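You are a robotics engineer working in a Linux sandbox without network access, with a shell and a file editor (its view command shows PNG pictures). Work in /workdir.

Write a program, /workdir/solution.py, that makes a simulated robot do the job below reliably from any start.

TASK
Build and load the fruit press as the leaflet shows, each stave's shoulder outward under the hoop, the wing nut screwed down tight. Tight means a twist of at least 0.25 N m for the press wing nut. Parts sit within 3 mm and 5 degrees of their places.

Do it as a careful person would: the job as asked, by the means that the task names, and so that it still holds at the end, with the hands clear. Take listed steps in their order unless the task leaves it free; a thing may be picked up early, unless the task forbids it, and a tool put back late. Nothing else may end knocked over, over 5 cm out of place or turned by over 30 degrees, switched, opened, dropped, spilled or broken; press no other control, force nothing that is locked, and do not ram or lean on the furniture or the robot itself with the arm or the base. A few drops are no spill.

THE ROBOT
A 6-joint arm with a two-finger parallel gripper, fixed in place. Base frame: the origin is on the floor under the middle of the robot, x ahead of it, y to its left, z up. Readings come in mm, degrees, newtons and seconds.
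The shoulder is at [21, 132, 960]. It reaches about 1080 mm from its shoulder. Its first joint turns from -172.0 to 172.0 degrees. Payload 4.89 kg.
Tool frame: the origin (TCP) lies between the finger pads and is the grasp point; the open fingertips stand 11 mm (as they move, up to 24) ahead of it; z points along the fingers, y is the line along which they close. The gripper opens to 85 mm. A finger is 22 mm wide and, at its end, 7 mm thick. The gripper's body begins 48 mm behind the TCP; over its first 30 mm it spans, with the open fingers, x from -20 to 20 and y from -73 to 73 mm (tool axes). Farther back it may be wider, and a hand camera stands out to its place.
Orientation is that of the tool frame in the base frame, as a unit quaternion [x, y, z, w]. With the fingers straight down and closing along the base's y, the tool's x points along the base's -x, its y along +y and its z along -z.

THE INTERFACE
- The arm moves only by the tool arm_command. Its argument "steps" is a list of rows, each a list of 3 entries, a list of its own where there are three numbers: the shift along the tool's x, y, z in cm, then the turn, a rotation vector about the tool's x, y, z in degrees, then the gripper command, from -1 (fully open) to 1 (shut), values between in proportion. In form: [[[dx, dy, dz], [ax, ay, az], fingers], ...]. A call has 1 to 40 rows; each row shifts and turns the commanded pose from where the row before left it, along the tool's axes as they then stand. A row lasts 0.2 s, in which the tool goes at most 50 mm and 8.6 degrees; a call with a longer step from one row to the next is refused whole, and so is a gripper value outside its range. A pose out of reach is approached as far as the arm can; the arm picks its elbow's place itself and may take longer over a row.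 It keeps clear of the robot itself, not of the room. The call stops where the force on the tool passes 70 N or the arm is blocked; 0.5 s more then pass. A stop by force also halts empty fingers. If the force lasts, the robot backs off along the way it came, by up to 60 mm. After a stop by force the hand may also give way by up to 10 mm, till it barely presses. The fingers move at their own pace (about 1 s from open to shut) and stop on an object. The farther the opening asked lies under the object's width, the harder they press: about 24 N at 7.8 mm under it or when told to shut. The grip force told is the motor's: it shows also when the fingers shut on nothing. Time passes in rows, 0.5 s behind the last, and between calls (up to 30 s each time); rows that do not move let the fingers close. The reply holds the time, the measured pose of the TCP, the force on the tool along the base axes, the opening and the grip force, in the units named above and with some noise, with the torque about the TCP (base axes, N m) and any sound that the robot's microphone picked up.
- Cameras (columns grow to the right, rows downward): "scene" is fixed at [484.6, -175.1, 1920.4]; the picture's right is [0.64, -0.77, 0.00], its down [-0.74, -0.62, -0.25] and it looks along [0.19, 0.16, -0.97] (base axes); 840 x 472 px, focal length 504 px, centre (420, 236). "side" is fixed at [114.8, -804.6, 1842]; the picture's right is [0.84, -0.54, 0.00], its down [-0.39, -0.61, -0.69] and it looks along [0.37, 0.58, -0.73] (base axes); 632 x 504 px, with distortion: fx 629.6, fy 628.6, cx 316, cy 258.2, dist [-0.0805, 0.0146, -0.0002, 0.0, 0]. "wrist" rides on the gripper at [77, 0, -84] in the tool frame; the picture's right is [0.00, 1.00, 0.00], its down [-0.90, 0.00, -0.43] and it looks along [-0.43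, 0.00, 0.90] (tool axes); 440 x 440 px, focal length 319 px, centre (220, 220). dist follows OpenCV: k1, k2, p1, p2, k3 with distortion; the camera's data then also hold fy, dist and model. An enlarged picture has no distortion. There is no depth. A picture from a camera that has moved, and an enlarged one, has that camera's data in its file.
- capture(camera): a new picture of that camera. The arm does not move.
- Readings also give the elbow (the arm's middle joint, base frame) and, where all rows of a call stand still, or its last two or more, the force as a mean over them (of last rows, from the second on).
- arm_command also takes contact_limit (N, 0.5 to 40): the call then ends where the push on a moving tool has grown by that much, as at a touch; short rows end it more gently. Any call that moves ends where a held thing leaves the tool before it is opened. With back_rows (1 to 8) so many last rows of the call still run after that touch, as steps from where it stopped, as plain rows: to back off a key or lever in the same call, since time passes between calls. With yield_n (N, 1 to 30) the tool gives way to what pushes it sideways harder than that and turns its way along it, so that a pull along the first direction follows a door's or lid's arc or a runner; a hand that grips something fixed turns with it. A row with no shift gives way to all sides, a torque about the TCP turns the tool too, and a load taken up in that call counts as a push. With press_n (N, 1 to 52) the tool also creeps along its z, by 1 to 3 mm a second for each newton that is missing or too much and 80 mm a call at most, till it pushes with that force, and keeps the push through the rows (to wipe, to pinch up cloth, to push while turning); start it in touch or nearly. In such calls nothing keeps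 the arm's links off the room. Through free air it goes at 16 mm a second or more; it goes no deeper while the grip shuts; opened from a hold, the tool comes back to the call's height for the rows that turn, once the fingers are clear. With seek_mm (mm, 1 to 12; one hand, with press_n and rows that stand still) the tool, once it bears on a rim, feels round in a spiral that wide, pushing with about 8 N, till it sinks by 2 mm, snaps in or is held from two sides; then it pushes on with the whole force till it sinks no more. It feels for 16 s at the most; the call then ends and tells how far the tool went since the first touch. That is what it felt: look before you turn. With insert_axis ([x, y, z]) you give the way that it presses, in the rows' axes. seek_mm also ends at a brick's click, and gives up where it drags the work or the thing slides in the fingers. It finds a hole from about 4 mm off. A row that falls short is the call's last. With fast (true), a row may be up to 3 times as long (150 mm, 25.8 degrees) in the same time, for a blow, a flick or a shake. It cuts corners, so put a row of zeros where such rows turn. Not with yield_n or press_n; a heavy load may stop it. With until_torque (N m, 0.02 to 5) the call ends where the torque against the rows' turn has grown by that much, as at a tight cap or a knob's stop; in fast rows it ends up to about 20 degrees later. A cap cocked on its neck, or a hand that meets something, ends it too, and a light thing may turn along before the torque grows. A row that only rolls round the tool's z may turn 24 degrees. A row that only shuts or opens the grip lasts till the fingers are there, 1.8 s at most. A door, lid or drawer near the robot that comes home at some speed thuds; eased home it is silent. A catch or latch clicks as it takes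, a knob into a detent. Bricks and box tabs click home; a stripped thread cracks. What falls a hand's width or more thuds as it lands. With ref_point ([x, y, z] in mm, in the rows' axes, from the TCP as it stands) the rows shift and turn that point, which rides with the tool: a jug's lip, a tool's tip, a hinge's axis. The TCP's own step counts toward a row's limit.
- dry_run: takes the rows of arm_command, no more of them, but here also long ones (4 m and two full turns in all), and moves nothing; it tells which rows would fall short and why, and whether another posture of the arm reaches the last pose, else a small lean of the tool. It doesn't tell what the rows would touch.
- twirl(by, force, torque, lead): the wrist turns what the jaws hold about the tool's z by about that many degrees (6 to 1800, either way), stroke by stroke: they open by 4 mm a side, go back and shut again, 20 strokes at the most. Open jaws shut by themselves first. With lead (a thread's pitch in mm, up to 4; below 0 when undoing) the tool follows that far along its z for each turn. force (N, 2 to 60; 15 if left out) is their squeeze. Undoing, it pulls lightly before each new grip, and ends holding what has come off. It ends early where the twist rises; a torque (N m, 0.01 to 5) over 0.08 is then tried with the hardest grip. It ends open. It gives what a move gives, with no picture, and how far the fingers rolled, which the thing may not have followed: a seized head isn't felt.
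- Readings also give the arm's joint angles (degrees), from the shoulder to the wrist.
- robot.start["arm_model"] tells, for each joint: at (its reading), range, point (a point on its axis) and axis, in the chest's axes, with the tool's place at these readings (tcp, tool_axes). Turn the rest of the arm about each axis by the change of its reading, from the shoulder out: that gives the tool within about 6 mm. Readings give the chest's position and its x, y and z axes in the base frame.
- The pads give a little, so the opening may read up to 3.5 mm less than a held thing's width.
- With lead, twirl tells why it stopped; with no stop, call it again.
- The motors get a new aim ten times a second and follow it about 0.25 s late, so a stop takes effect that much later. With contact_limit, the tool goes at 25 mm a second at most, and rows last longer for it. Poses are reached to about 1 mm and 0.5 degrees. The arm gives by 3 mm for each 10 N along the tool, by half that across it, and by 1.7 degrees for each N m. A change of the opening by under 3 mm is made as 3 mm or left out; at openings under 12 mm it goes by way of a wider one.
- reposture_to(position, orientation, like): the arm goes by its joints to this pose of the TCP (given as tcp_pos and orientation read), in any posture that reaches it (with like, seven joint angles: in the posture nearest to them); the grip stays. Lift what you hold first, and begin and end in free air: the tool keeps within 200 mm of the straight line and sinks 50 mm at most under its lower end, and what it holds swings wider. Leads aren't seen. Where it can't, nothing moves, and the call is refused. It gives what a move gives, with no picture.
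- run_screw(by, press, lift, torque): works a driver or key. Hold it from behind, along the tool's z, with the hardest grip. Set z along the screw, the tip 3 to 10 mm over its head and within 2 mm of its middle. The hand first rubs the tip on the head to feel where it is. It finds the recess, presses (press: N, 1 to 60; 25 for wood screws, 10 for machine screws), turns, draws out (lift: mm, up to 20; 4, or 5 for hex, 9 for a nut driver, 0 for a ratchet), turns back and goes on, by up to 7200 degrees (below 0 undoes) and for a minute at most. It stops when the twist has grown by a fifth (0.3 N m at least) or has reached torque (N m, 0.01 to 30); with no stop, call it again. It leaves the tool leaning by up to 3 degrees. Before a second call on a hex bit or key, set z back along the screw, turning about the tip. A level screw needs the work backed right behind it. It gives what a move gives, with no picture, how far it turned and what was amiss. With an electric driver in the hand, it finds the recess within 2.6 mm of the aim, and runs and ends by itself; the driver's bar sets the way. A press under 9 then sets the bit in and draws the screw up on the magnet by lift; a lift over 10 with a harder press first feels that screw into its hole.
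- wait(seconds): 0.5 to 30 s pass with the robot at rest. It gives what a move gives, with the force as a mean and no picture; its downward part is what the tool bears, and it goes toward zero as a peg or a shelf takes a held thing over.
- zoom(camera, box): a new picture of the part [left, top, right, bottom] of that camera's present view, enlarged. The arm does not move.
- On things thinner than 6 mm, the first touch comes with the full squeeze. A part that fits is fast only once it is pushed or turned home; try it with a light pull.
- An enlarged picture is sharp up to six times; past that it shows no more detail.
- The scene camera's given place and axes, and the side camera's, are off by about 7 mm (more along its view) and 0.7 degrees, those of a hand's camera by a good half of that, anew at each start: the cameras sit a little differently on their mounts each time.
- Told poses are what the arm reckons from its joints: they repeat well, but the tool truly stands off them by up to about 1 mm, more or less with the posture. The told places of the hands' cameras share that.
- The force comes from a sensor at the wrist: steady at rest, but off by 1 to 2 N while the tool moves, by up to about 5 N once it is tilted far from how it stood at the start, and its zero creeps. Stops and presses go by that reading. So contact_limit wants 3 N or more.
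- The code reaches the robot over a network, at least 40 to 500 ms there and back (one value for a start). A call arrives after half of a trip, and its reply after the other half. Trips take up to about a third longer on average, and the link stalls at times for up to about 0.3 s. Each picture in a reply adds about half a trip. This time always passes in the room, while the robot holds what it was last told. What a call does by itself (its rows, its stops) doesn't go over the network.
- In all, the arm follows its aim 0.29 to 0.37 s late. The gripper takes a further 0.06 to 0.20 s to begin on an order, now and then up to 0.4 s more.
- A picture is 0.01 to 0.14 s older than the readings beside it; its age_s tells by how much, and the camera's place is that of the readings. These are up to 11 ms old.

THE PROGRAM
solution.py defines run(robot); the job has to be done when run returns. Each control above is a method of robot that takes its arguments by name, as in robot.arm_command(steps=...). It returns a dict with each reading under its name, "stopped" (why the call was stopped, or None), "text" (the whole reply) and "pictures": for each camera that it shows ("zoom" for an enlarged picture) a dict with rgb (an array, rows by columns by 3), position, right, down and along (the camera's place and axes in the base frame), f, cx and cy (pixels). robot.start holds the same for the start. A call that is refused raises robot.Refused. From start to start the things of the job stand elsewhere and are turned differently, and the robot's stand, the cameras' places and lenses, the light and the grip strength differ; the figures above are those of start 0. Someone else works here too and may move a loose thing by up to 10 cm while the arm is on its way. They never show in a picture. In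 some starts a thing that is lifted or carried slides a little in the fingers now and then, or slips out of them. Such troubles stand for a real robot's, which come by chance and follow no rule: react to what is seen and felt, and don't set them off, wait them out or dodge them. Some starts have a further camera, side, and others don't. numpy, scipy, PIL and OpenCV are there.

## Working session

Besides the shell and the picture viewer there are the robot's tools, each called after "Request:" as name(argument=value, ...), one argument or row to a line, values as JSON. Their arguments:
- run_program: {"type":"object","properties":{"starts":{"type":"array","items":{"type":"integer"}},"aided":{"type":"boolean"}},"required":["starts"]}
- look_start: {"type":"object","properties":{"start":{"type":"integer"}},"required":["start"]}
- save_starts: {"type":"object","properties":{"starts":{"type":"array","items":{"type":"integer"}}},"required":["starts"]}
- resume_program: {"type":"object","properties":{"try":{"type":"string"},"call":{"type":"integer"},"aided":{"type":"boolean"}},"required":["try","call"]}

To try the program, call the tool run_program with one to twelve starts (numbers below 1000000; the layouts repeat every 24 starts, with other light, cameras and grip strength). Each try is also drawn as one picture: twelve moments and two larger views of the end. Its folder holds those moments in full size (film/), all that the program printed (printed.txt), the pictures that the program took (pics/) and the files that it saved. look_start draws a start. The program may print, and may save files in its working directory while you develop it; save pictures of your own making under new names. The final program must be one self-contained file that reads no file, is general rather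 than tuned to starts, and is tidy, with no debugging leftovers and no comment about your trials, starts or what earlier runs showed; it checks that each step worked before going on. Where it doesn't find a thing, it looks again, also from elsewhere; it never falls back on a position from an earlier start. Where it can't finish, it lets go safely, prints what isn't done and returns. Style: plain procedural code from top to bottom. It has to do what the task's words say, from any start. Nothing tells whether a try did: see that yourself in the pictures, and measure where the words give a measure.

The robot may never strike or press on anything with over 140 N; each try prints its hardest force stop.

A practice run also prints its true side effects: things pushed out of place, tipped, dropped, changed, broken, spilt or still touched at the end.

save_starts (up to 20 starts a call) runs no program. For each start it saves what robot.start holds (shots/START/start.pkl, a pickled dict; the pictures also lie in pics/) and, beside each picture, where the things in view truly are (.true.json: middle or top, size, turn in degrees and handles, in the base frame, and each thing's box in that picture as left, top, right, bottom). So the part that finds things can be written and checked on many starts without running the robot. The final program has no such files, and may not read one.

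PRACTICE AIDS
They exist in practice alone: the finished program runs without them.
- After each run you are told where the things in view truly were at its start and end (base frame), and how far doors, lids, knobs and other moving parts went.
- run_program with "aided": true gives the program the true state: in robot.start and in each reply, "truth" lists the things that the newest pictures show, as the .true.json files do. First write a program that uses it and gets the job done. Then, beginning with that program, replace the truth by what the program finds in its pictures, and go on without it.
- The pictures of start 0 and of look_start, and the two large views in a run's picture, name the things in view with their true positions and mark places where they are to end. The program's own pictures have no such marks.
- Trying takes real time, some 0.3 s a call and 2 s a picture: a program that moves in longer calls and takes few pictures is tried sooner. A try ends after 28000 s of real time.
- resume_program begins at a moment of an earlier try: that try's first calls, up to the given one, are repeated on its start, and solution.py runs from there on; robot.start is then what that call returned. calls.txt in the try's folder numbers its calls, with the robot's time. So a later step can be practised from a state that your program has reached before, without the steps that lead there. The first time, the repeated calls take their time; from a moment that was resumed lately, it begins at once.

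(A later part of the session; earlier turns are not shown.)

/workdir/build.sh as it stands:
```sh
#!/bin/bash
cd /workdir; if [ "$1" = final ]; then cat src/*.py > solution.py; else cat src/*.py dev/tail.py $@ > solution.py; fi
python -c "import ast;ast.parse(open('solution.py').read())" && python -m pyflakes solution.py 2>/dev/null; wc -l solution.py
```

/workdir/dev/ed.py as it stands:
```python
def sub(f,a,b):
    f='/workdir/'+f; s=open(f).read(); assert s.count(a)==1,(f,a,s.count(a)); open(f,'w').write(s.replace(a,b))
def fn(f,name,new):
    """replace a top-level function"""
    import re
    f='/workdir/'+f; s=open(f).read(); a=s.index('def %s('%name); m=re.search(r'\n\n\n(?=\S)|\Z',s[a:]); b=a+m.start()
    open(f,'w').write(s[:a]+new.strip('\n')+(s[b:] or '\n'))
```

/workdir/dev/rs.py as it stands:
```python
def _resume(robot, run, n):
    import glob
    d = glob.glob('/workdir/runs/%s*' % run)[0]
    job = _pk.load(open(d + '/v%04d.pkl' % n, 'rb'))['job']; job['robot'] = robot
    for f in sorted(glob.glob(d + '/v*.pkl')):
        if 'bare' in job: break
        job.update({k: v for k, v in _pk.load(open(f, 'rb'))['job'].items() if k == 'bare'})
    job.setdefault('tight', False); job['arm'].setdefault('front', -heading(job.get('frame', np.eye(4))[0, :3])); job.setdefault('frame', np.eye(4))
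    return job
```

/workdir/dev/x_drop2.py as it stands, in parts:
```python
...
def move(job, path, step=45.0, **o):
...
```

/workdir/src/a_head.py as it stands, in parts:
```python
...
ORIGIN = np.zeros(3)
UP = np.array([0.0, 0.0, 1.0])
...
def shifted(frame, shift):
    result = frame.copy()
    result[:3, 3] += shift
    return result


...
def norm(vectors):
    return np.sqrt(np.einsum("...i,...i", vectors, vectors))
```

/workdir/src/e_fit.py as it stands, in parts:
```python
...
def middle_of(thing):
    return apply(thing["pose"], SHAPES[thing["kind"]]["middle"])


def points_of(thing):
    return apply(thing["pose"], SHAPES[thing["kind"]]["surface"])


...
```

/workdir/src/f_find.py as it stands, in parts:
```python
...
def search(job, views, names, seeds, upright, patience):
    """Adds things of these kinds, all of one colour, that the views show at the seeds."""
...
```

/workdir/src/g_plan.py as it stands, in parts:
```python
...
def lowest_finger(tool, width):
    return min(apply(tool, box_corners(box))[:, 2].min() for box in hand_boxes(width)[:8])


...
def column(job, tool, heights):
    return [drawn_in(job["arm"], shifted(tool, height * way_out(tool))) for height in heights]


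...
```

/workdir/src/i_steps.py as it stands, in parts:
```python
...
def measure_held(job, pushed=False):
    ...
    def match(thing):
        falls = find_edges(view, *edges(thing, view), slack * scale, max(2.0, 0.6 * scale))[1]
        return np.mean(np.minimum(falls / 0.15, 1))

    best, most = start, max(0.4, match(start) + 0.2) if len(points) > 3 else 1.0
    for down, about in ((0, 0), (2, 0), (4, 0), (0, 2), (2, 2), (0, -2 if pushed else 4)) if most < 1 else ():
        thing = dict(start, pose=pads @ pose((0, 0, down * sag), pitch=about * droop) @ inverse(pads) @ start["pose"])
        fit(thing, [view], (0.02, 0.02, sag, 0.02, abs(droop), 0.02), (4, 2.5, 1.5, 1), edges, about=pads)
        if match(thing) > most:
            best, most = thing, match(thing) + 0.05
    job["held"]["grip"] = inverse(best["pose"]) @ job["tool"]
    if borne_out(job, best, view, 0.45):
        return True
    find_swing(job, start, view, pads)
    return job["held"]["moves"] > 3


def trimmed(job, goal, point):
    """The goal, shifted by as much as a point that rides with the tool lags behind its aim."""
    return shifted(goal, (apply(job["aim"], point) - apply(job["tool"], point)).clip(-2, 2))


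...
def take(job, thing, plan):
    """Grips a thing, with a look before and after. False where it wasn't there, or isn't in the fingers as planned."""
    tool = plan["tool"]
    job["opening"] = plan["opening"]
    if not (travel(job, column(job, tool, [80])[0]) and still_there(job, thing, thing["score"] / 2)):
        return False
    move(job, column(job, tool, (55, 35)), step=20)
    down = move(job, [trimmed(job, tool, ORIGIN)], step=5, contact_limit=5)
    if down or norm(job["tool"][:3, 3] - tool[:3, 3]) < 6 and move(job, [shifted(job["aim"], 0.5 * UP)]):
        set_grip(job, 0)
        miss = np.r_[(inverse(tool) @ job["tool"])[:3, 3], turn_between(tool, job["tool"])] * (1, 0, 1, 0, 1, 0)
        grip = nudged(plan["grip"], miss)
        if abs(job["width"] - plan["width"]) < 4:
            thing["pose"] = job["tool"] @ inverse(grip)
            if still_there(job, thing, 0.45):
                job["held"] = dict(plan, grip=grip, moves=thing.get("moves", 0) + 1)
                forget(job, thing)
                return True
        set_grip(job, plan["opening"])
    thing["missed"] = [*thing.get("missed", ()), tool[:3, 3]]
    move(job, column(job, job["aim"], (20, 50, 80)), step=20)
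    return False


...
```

View /workdir/m1.png

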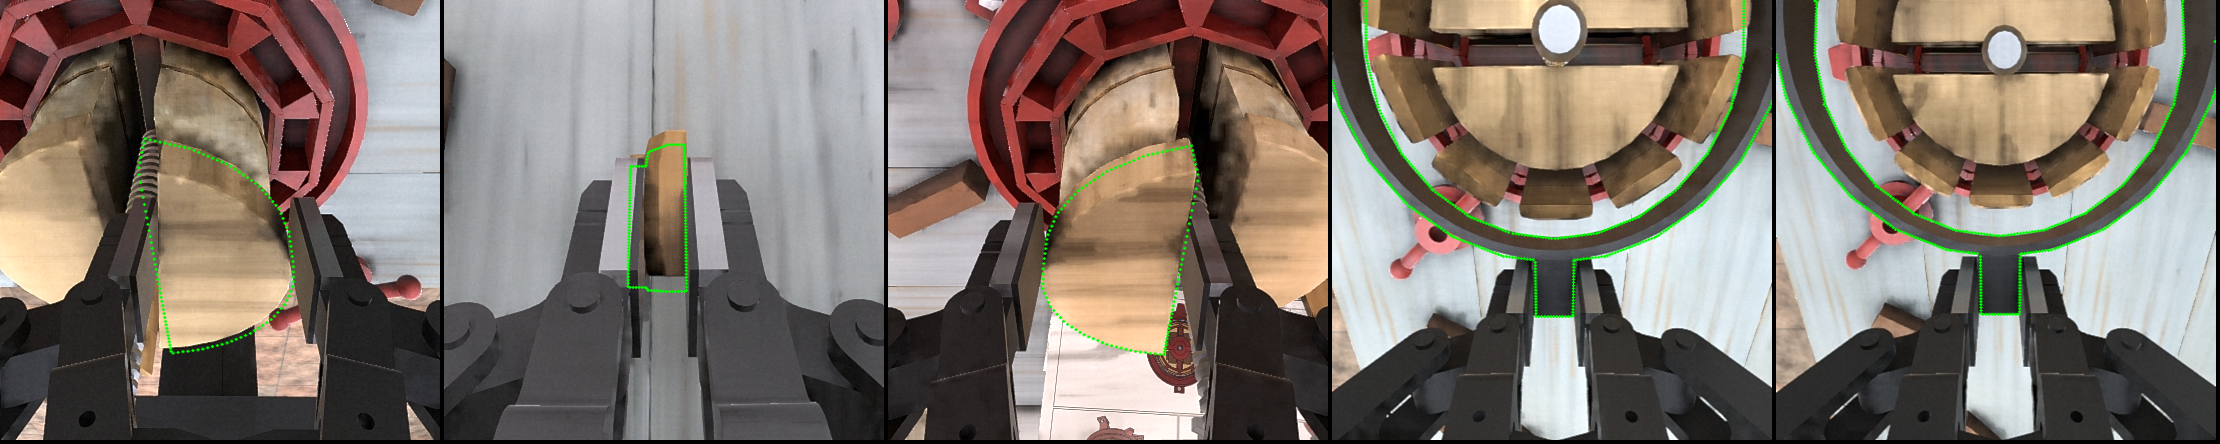

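View /workdir/m0.png

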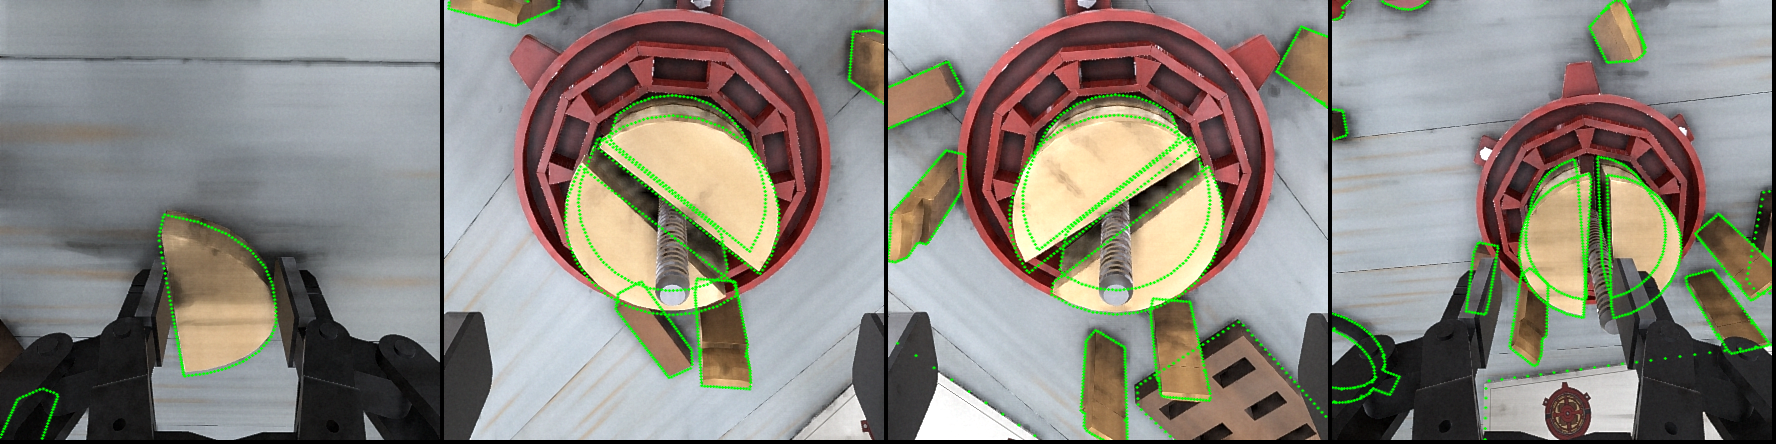

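```bash
cd /workdir; python - <<'E'
import sys; sys.path.insert(0,'dev')
from ed import *
sub('src/i_steps.py','''        if match(thing) > most:
            best, most''','''        if match(thing) > most and (middle_of(thing) - middle_of(start)) @ up < 4:
            best, most''')
sub('src/i_steps.py','''    down = move(job, [trimmed(job, tool, ORIGIN)], step=5, contact_limit=5)
    if down or norm(job["tool"][:3, 3] - tool[:3, 3]) < 6 and move(job, [shifted(job["aim"], 0.5 * UP)]):
''','''    down = move(job, [trimmed(job, tool, ORIGIN)], step=5, contact_limit=5)
    depth = points_of(thing)[:, 2].max() - lowest_finger(job["tool"], job["width"])
    if down or depth > 4.5 and norm(job["tool"][:3, 3] - tool[:3, 3]) < 8 and move(job, column(job, job["aim"], [0.5])):
''')
E
awk 'length>120' src/*.py; grep -hE "held (st|bo|pu|bl|wi|ho)" runs/0[456]*/log.txt | sed -e 's/^\[.*\]#/#/' | python -c "
import sys,re
import numpy as np
R={}
for l in sys.stdin:
    m=re.search(r'held (\w\w) \[(.*?)\]\[(.*?)\]',l)
    R.setdefault(m[1],[]).append([float(x) for x in (m[2]+' '+m[3]).split()])
for k,v in R.items():
    v=np.array(v); print(k,len(v),'up>2',np.sort(v[v[:,2]>2,2]),'down<-6',np.sum(v[:,2]<-6))
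"; cat src/f_find.py
```

```text
pu 101 up>2 [6.1] down<-6 0
wi 39 up>2 [8.3] down<-6 0
bo 87 up>2 [] down<-6 0
st 395 up>2 [ 2.8  2.8  6.2 11.9] down<-6 8
ho 61 up>2 [] down<-6 6
bl 326 up>2 [5.8] down<-6 0


# ---------------------------------------------------------------- finding things

def evidence(views, images, low, high, cell):
    """For each cell of a box, the mean of the images over the views that show it."""
    count = np.ceil((np.array(high) - low) / cell).astype(int) + 1
    total = np.zeros((count[2], count[0], count[1], 2), np.float32)
    for view, image in zip(views, images):
        lens = np.array([[view["f"], 0, view["centre"][0]], [0, view["f"], view["centre"][1]], [0, 0, 1]])
        lens = lens @ inverse(view["camera"])[:3]
        for height, layer in zip(low[2] + cell * np.arange(count[2]), total):
            shown = view["clear"] * (view["height"] < height + 4)
            warp = lens @ [[0, cell, low[0]], [cell, 0, low[1]], [0, 0, height], [0, 0, 1]]
            layer += cv2.warpPerspective(cv2.merge([image * shown, shown]), warp, layer.shape[1::-1],
                                         flags=cv2.WARP_INVERSE_MAP + cv2.INTER_LINEAR)
    return (total[..., 0] / np.maximum(total[..., 1], 1.7)).transpose(1, 2, 0)


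def height_map(thing, view):
    """For each pixel, the height at which it meets a thing; zero where it doesn't."""
    heights, points = np.zeros_like(view["clear"]), points_of(thing)
    pixels = np.round(project(view, points)).astype(int)[:, ::-1]
    inside = np.all((pixels >= 0) & (pixels < heights.shape), axis=1)
    np.maximum.at(heights, tuple(pixels[inside].T), np.float32(points[inside, 2]))
    size = 2 * int(SHAPES[thing["kind"]]["spacing"] * scale_at(view, middle_of(thing))) + 3
    return cv2.morphologyEx(heights, cv2.MORPH_CLOSE, np.ones((size, size))) * hull_mask(view, pieces_of(thing))


def cover(things, views, *ignored):
    """Marks in each view how high the known things stand that it shows, and which colours they account for."""
    for view in views:
        view["height"], front = np.zeros_like(view["clear"]), np.full(view["clear"].shape, -1, np.int8)
        shown = [thing for thing in things if not any(thing is other for other in ignored)
                 and in_sight(view, points_of(thing)[::20]).any()]
        for number, thing in enumerate(shown):
            heights = height_map(thing, view)
            front[heights > view["height"]] = number
            if thing["kind"] != "leaflet":
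                view["height"] = np.maximum(view["height"], heights)
        colours = [SHAPES[thing["kind"]]["colour"] for thing in shown]
        view["known"] = {name: cv2.dilate(np.uint8([name in ACCOUNTS_FOR.get(colour, [colour]) for colour in colours]
                                                   + [False])[front], np.ones((5, 5))) for name in COLOURS}


def judge(thing, views):
    """How much of a thing's outline and surface the pictures bear out, and how much of it they show."""
    kind = SHAPES[thing["kind"]]
    hits, fills, sights = [], [], 0.0
    for view in views:
        points, normals, image = silhouette_edges(thing, view)
        scale, shown = scale_at(view, middle_of(thing)), in_sight(view, points)
        found, falls = find_edges(view, points, normals, image, 2.5 * max(1.0, scale), max(2.0, scale))
        misses = norm(found - project(view, points)) / max(1.1, 0.9 * scale)
        hits.append((np.minimum(falls / 0.2, 1) / (1 + misses ** 4))[shown])
        points = apply(thing["pose"], kind["inner"])
        suits = (view["colours"][kind["colour"]] + kindred(kind["colour"], view)) / 2
        fills.append(sample(suits, project(view, points))[in_sight(view, points)])
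        sights += shown.mean() if len(shown) else 0.0
    match, fill = (sum(map(np.sum, part)) / (sum(map(len, part)) + 1) for part in (hits, fills))
    thing.update(score=match * min(1.0, fill / 0.7), fill=fill, sights=sights)
    return thing["score"]


def over_press(job, places):
    return norm(places[..., :2] - job["press"][:2, 3]) < 80


def in_press(job, thing):
    return over_press(job, middle_of(thing))


def rest_height(job, name, feet):
    """The height that a thing would rest on with its foot near each place: the table's, or its own in the press."""
    levels = np.array([job["table"]] + [job["press"][2, 3] + places[0][0][2]
                                        for kind, _, places in STEPS.values() if kind == name])
    return levels[abs(feet[..., 2:] - levels).argmin(-1) * over_press(job, feet)]


def guess_pose(job, name, volume, low, seed, attitudes):
    """A random search round a seed for the pose that best fills the volume: at rest in an attitude, or any."""
    kind, chance = SHAPES[name], job["chance"]
    inner, shell = len(kind["inner"]), len(kind["shell"])
    probes = (np.vstack([kind["inner"], kind["shell"]]) - kind["middle"]).astype(np.float32)
    weights = np.repeat([1 / inner, -0.7 / shell], [inner, shell])
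    count, axes = (1500 * len(attitudes), UP) if attitudes else (8000, np.ones(3))
    if attitudes:
        angles = np.c_[chance.uniform(0, 360, count), chance.choice(attitudes, count)]
        turns = Rotation.from_euler("ZYX", angles, degrees=True)
    else:
        turns = Rotation.random(count, chance)
    places = seed - turns.apply(chance.choice(kind["inner"], count) - kind["middle"])
    lever = 12 if name == "stave" and attitudes == UPRIGHT else kind["radius"]
    for jitter in (6.0, 4.0, 3.0, 2.0, 1.0, 0.0):
        matrices = turns.as_matrix().astype(np.float32)
        feet = places + np.outer((matrices[:, 2] @ (kind["corners"] - kind["middle"]).T).min(1), UP)
        level = rest_height(job, name, feet) if attitudes else np.maximum(feet[:, 2], job["table"] - 3)
        places[:, 2] += level - feet[:, 2]
        cells = np.round(((matrices @ probes.T).transpose(0, 2, 1) + (places - low)[:, None]) / CELL).astype(int)
        merits = volume[tuple(cells.clip(0, np.array(volume.shape) - 1).transpose(2, 0, 1))] @ weights
        order = np.argsort(-merits)
        result = pose_from(turns[order[0]], places[order[0]])
        keep = np.repeat(order[:count // 60], 20)
        places = places[keep] + chance.normal(0, jitter, (len(keep), 3))
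        turns = Rotation.from_rotvec(chance.normal(0, jitter / lever, (len(keep), 3)) * axes) * turns[keep]
    return result @ pose(-kind["middle"])


def best_fit(name, guesses, views, spread, reaches):
    """Fits each guess of a thing's pose to the pictures and gives the best outcome."""
    tries = [{"kind": name, "pose": guess} for guess in guesses]
    for thing in tries:
        fit(thing, views, spread, reaches)
        judge(thing, views)
    return max(tries, key=score_of)


def let_down(job, name, frame):
    """A thing's pose, raised or lowered till it rests."""
    foot = frame[2, 3] if frame[2, 2] > 0.99 else apply(frame, SHAPES[name]["corners"])[:, 2].min()
    return shifted(frame, (rest_height(job, name, np.r_[apply(frame, SHAPES[name]["middle"])[:2], foot]) - foot) * UP)


def laid_flat(job, name, frame):
    """The nearest pose in which a thing rests with one of its axes upright."""
    kind, axis = SHAPES[name], np.abs(frame[2, :3]).argmax()
    level = pose_from(Rotation.align_vectors([UP], [frame[:3, axis] * np.sign(frame[2, axis])])[0]) @ frame
    return let_down(job, name, shifted(level, apply(frame, kind["middle"]) - apply(level, kind["middle"])))


def lies_flat(job, thing, slack):
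    """Whether a thing rests flat, to within some mm and degrees."""
    flat = laid_flat(job, thing["kind"], thing["pose"])
    height = middle_of(thing)[2] - apply(flat, SHAPES[thing["kind"]]["middle"])[2]
    return abs(height) < slack and norm(turn_between(flat, thing["pose"])) < 2 * slack


def name_top(thing, before):
    """Of a thing's poses that look the same, takes the upright one, or else the nearest to a pose from before."""
    thing["pose"] = max((thing["pose"] @ twin for twin in SHAPES[thing["kind"]]["twins"]),
                        key=lambda frame: 4 * frame[2, 2] + np.sum(frame[:3, :3] * before[:3, :3]))


def settle(job, name, guess, views, resting):
    """The best fit of a rough pose, or of one that it could be mistaken for; if resting, a flat one only."""
    kind, thing = SHAPES[name], {"kind": name, "pose": guess, "score": 0.0}
    reaches = (12, 8, 5, 3, 2) if name == "rack" else (7, 5, 3, 2, 1.5)

    def variants(frame, step):
        yaws = {"stave": range(0, 360, step), "hoop": range(-20, 21, 10), "wing nut": range(-40, 41, 20)}.get(name, [0])
        rolls = (0, 180) if name == "stave" and frame[2, 2] < 0.9 else (0,)
        return [frame @ pose(kind["middle"], yaw, 0, roll) @ pose(-kind["middle"]) for yaw in yaws for roll in rolls]

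    if not resting:
        thing = best_fit(name, variants(guess, 90), views, TUMBLED, (10, 7) + reaches)
    if lies_flat(job, thing, 12):
        flat = laid_flat(job, name, thing["pose"])
        guesses = variants(flat, 45) if flat[2, 2] > 0.9 else [laid_flat(job, name, one) for one in variants(flat, 90)]
        flat = best_fit(name, guesses, views, STANDING, reaches)
        if name in HALF_MOONS and flat["pose"][2, 2] > 0.9 and flat["score"] < 0.75 < flat["fill"] + 0.15:
            guesses = [flat["pose"] @ pose(yaw=yaw) for yaw in range(0, 360, 45)]
            flat = best_fit(name, guesses, views, STANDING, (10,) + reaches)
        thing = flat if flat["score"] > thing["score"] - (0.14 if in_press(job, flat) else 0.07) else thing
    name_top(thing, guess)
    return thing


def showing(views, place, most=4):
    """The views that show a place best."""
    def merit(view):
        pixel = project(view, place)
        return sample(view["clear"], pixel[None])[0] * scale_at(view, place) * (1 - norm(pixel - 220) / 500)
    return sorted((view for view in views if merit(view) > 0), key=merit, reverse=True)[:most]


def short_of(job, names):
    """Those of the kinds of which not all are known."""
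    return [name for name in names if sum(thing["kind"] == name for thing in job["things"]) < SHAPES[name]["count"]]


def unknown_volume(views, colour, low, high):
    """Where the views show a colour; what known things account for counts less."""
    return evidence(views, [view["colours"][colour] * (1 - np.float32(0.6) * view["known"][colour])
                            for view in views], low, high, CELL)


def seeds_of(job, views, name, low, high):
    """The places in a box that most look like a piece of an unknown thing of a kind, best first."""
    volume = unknown_volume(views, SHAPES[name]["colour"], low, high)
    merit = ndimage.uniform_filter(volume, 3)
    if name != "rack":
        merit -= 0.7 * np.maximum(ndimage.uniform_filter(volume, (25, 25, 1)) - 0.4, 0)
    best = merit.max(2)
    cells = np.argwhere((best == ndimage.maximum_filter(best, 7)) & (best > 0.55))
    cells = cells[np.argsort(-best[tuple(cells.T)])]
    seeds = low + CELL * np.c_[cells, merit.argmax(2)[tuple(cells.T)]]
    return seeds[on_table(job, seeds) & (norm(seeds[:, :2] - job["arm"]["axis"][:2]) < FARTHEST)]


def search(job, views, names, seeds, upright, patience):
    """Adds things of these kinds, all of one colour, that the views show at the seeds."""
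    colour, tried = SHAPES[names[0]]["colour"], []
    for seed in seeds:
        if len(tried) == patience or not (short_of(job, names) or upright and not tried and names[0] in CROWD):
            return
        near = showing(views, seed, 5)
        fresh = [sample(view["colours"][colour] * (1 - view["known"][colour]), project(view, seed[None]))[0]
                 for view in near if in_sight(view, seed[None])]
        if (sum(fresh) < max(0.8, 0.4 * len(fresh)) or any(norm(seed - place) < 30 for place in tried)
                or over_press(job, seed) and not short_of(job, names)):
            continue
        span = 2 * SHAPES[names[0]]["radius"] + 10
        low = np.r_[seed[:2] - span, job["table"] + 2]
        volume = unknown_volume(near, colour, low, np.r_[seed[:2] + span, seed[2] + 100])
        tries = [(name, attitudes) for name in (names if upright else short_of(job, names))
                 for attitudes in ([UPRIGHT] if upright else [[one] for one in LYING.get(name, UPRIGHT)] + [None])]
        thing = max((settle(job, name, guess_pose(job, name, volume, low, seed, attitudes), near, upright)
                     for name, attitudes in tries), key=score_of)
        least = 0.5 if short_of(job, [thing["kind"]]) and (upright or in_press(job, thing)) else 0.6
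        if thing["score"] > least and thing["sights"] > 1.1 and could_lie_so(job, thing):
            job["things"].append(thing)
            cover(job["things"], views)
        else:
            tried.append(seed)


def search_basket(job, views):
    """Tries by their edges the ways that a block could lie in the basket, where all the wood looks alike."""
    guesses = [job["press"] @ pose(yaw=yaw) @ pose((out, along, level), 90) for level in (76, 98, 120)
               for yaw in range(0, 360, 20) for out, along in ((21, -8), (21, 8), (30, 0))]
    tries = [best_fit("block", [guess], views, TUMBLED, (8, 5, 3)) for guess in guesses
             if could_lie_so(job, {"kind": "block", "pose": guess})]
    for thing in sorted(tries, key=score_of, reverse=True)[:4]:
        thing = settle(job, "block", thing["pose"], views, False)
        if thing["score"] > 0.6 and thing["sights"] > 2 and could_lie_so(job, thing):
            job["things"].append(thing)
            return


def could_lie_so(job, thing):
    """Whether a thing has its room to itself and something to rest on."""
    kind, points, back = SHAPES[thing["kind"]], points_of(thing), inverse(thing["pose"])
    for other in job["things"]:
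        inner = apply(inverse(back @ other["pose"]), kind["inner"])
        fixed = "place" in other or other["kind"] == "spindle" and thing["kind"] != "wing nut"
        if (np.mean(outside(SHAPES[other["kind"]]["planes"], inner) < 0) > 0.3
                or fixed and outside(kind["planes"], apply(back, points_of(other))).min() < -6):
            return False
    others = apply(back, around(obstacles(job), middle_of(thing), kind["radius"] + 10))
    return points[:, 2].min() < job["table"] + 10 or len(others) > 0 and outside(kind["planes"], others).min() < 8


def on_table(job, points, margin=15.0):
    return (points[..., :2] @ job["edges"][:, :2].T + job["edges"][:, 2]).max(-1) < -margin


def patches(views, images, low, high, cell=5.0):
    """The patches at the height of low in which the images are bright, as lists of places, largest first."""
    bright = evidence(views, images, low, (*high[:2], low[2]), cell)[..., 0] > 0.5
    labels, count = ndimage.label(ndimage.binary_opening(bright, iterations=2))
    return sorted((np.argwhere(labels == k + 1) * cell + low[:2] for k in range(count)), key=len, reverse=True)


def map_table(job, views, low, high):
    """Finds the table's edges, and the leaflet by the long edge that it stands on."""
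    bare = [np.float32((norm(view["tints"][..., :2]) < 0.035) & (view["tints"][..., 2] > -0.2)) for view in views]
    job["bare"] = np.vstack([patch for patch in patches(views, bare, low, high) if len(patch) > 100])
    job["edges"] = ConvexHull(job["bare"]).equations
    cover(job["things"], views)
    paper = patches(views, [view["colours"]["white"] for view in views], low, high)
    paper = [patch[on_table(job, patch, 0)] for patch in paper]
    paper = np.vstack([np.zeros((0, 2))] + [patch for patch in paper if len(patch) > 200])
    if len(paper):
        corners = cv2.approxPolyDP(cv2.convexHull(paper.astype(np.float32)), 12, True)[:, 0]
        sides = corners - np.roll(corners, -1, axis=0)
        front = np.argmax(sides[:, 1])
        place = (*(corners[front] - sides[front] / 2), job["table"])
        leaflet = {"pose": pose(place, heading(sides[front]) - 90)}
        along = [pose((0, offset, 0)) for offset in range(-160, 161, 40)]
        for steps in (along, [pose((x, 0, 0), yaw) for x in (-40, -20, 0) for yaw in (-9, 0, 9)], along):
            guesses = [leaflet["pose"] @ step for step in steps]
            leaflet = best_fit("leaflet", guesses, views, (20, 30, 1, 0.5, 0.5, 10), (25, 15, 10, 6, 4))
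        job["things"].append(leaflet)


def find_things(job, views, low, high, patience):
    """Looks in a box for what is not known yet: first for things that stand, then for any that have tumbled."""
    cover(job["things"], views)
    for upright in (True, False):
        for names in (["rack"], ["pulp bundle", "board"], ["stave"], ["block"], ["wing nut"], ["hoop"]):
            if short_of(job, names) and (upright or names[0] != "rack") or upright and names[0] in CROWD:
                search(job, views, names, seeds_of(job, views, names[0], low, high), upright, patience)


def refresh(job, thing, views):
    """Fits a known thing anew, and forgets it where the views don't bear it out."""
    name, flat = thing["kind"], lies_flat(job, thing, 1.5)
    guess = laid_flat(job, name, thing["pose"]) if flat else thing["pose"]
    spread = STANDING if flat else STACKED if guess[2, 2] > 0.998 else TUMBLED
    found = best_fit(name, [guess], views, spread, (4, 2, 1.5, 1))
    if found["sights"] < 1.2:
        return
    if found["score"] < 0.85 or spread == TUMBLED or flat and not (thing.get("sure") and guess[2, 2] > 0.9):
        found = max(found, settle(job, name, guess, views, flat), key=score_of)
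    if found["score"] < 0.8:
        free = best_fit(name, [found["pose"]], views, TUMBLED, (7, 5, 3, 2, 1.5))
        found = free if free["score"] > found["score"] + (0.15 if in_press(job, thing) else 0.1) else found
    thing.update(found, sure=found["score"] > 0.75)
    if found["score"] < (0.4 if name == "hoop" or in_press(job, thing) else 0.5):
        forget(job, thing)


def look_again(job, views, low, high, patience):
    """Brings what is known of the loose things in a box up to date."""
    for thing in [thing for thing in job["things"] if is_loose(thing)]:
        place = middle_of(thing)
        if np.all((place > low)[:2] & (place < high)[:2]) and (near := showing(views, place)):
            cover(job["things"], near, thing)
            refresh(job, thing, near)
    find_things(job, views, low, high, patience)


def is_loose(thing):
    return thing["kind"] not in FIXTURES and "place" not in thing


def is_known(job, thing):
    return any(thing is other for other in job["things"])


def forget(job, thing):
    job["things"] = [other for other in job["things"] if other is not thing]
```

```bash
cd /workdir; grep -E -A3 "held (st|bo|pu|bl|wi|ho) \[ *[-0-9.]+ +[-0-9.]+ +[5-9]\.[0-9]*\]" runs/0[456]*/log.txt | sed -e 's/\[[0-9.]* [-0-9.]*\]//g' | cut -c1-150; ./build.sh dev/x_drop2.py; cat dev/cfg.py
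```

```text
runs/042_start52/log.txt:#12 t1075   held wi [11.3 -0.   8.3][-0.  -2.4 -0. ] w 18.8 err SLID
runs/042_start52/log.txt-#14 t1078   lower True [-0.3 -0.6 -0. ]
runs/042_start52/log.txt-#22 t1097 inspect 1s [ 726. -330.] [18, 20, 22]  short ['wing nut']
runs/042_start52/log.txt-#22 t1097 PUSHED
--
runs/048_start72/log.txt:#289 t666   held st [ 0.  -0.   6.2][-0. -0. -0.] w 9.9 err SLID
runs/048_start72/log.txt-#291 t670   lower True [-0.2 -0.1  6.4]
runs/048_start72/log.txt-#297 t686 inspect 0s  [295, 297] st91 short []
runs/048_start72/log.txt-#299 t693   borne True st 0.94 f0.93 v1.00 pre
--
runs/053_start80/log.txt:#83 t184   held pu [ 0.  11.1  6.1][-0.  -0.  12.8] w 39.2 err [-2.2 -2.7  2.1] 8 15 SLID
runs/053_start80/log.txt-#85 t194   carry True 0.2s [ 737. -132.  876.]
runs/053_start80/log.txt-#86 t194   borne True pu 0.54 f0.89 v0.81 held
runs/053_start80/log.txt-#86 t194   held pu [-0.  0.  0.][ 0.  0. -0.] w 39.2 err [-1.3 -1.2  2.8] 17 0 
--
runs/053_start82/log.txt:#833 t2331   held bl [ 2.1 -0.   5.8][ 0.  -5.3 -0. ] w 22.0 err SLID
runs/053_start82/log.txt-#834 t2332   lower False [ 1.5 -0.6 19.8]
runs/053_start82/log.txt-#836 t2334   borne True bl 0.78 f0.98 v0.66 held
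runs/053_start82/log.txt-#836 t2334   held bl [-0. -0.  0.][-0.  0. -0.] w 22.0 err 
2207 solution.py
RUN = None; LIMIT = 950; MOST = 3; PROB = {'pulp bundle': 0.17, 'board': 0.22, 'stave': 0.05, 'hoop': 0.35, 'block': 0.2, 'wing nut': 0.5}; RAD = {'stave': 110, 'hoop': 130}
```

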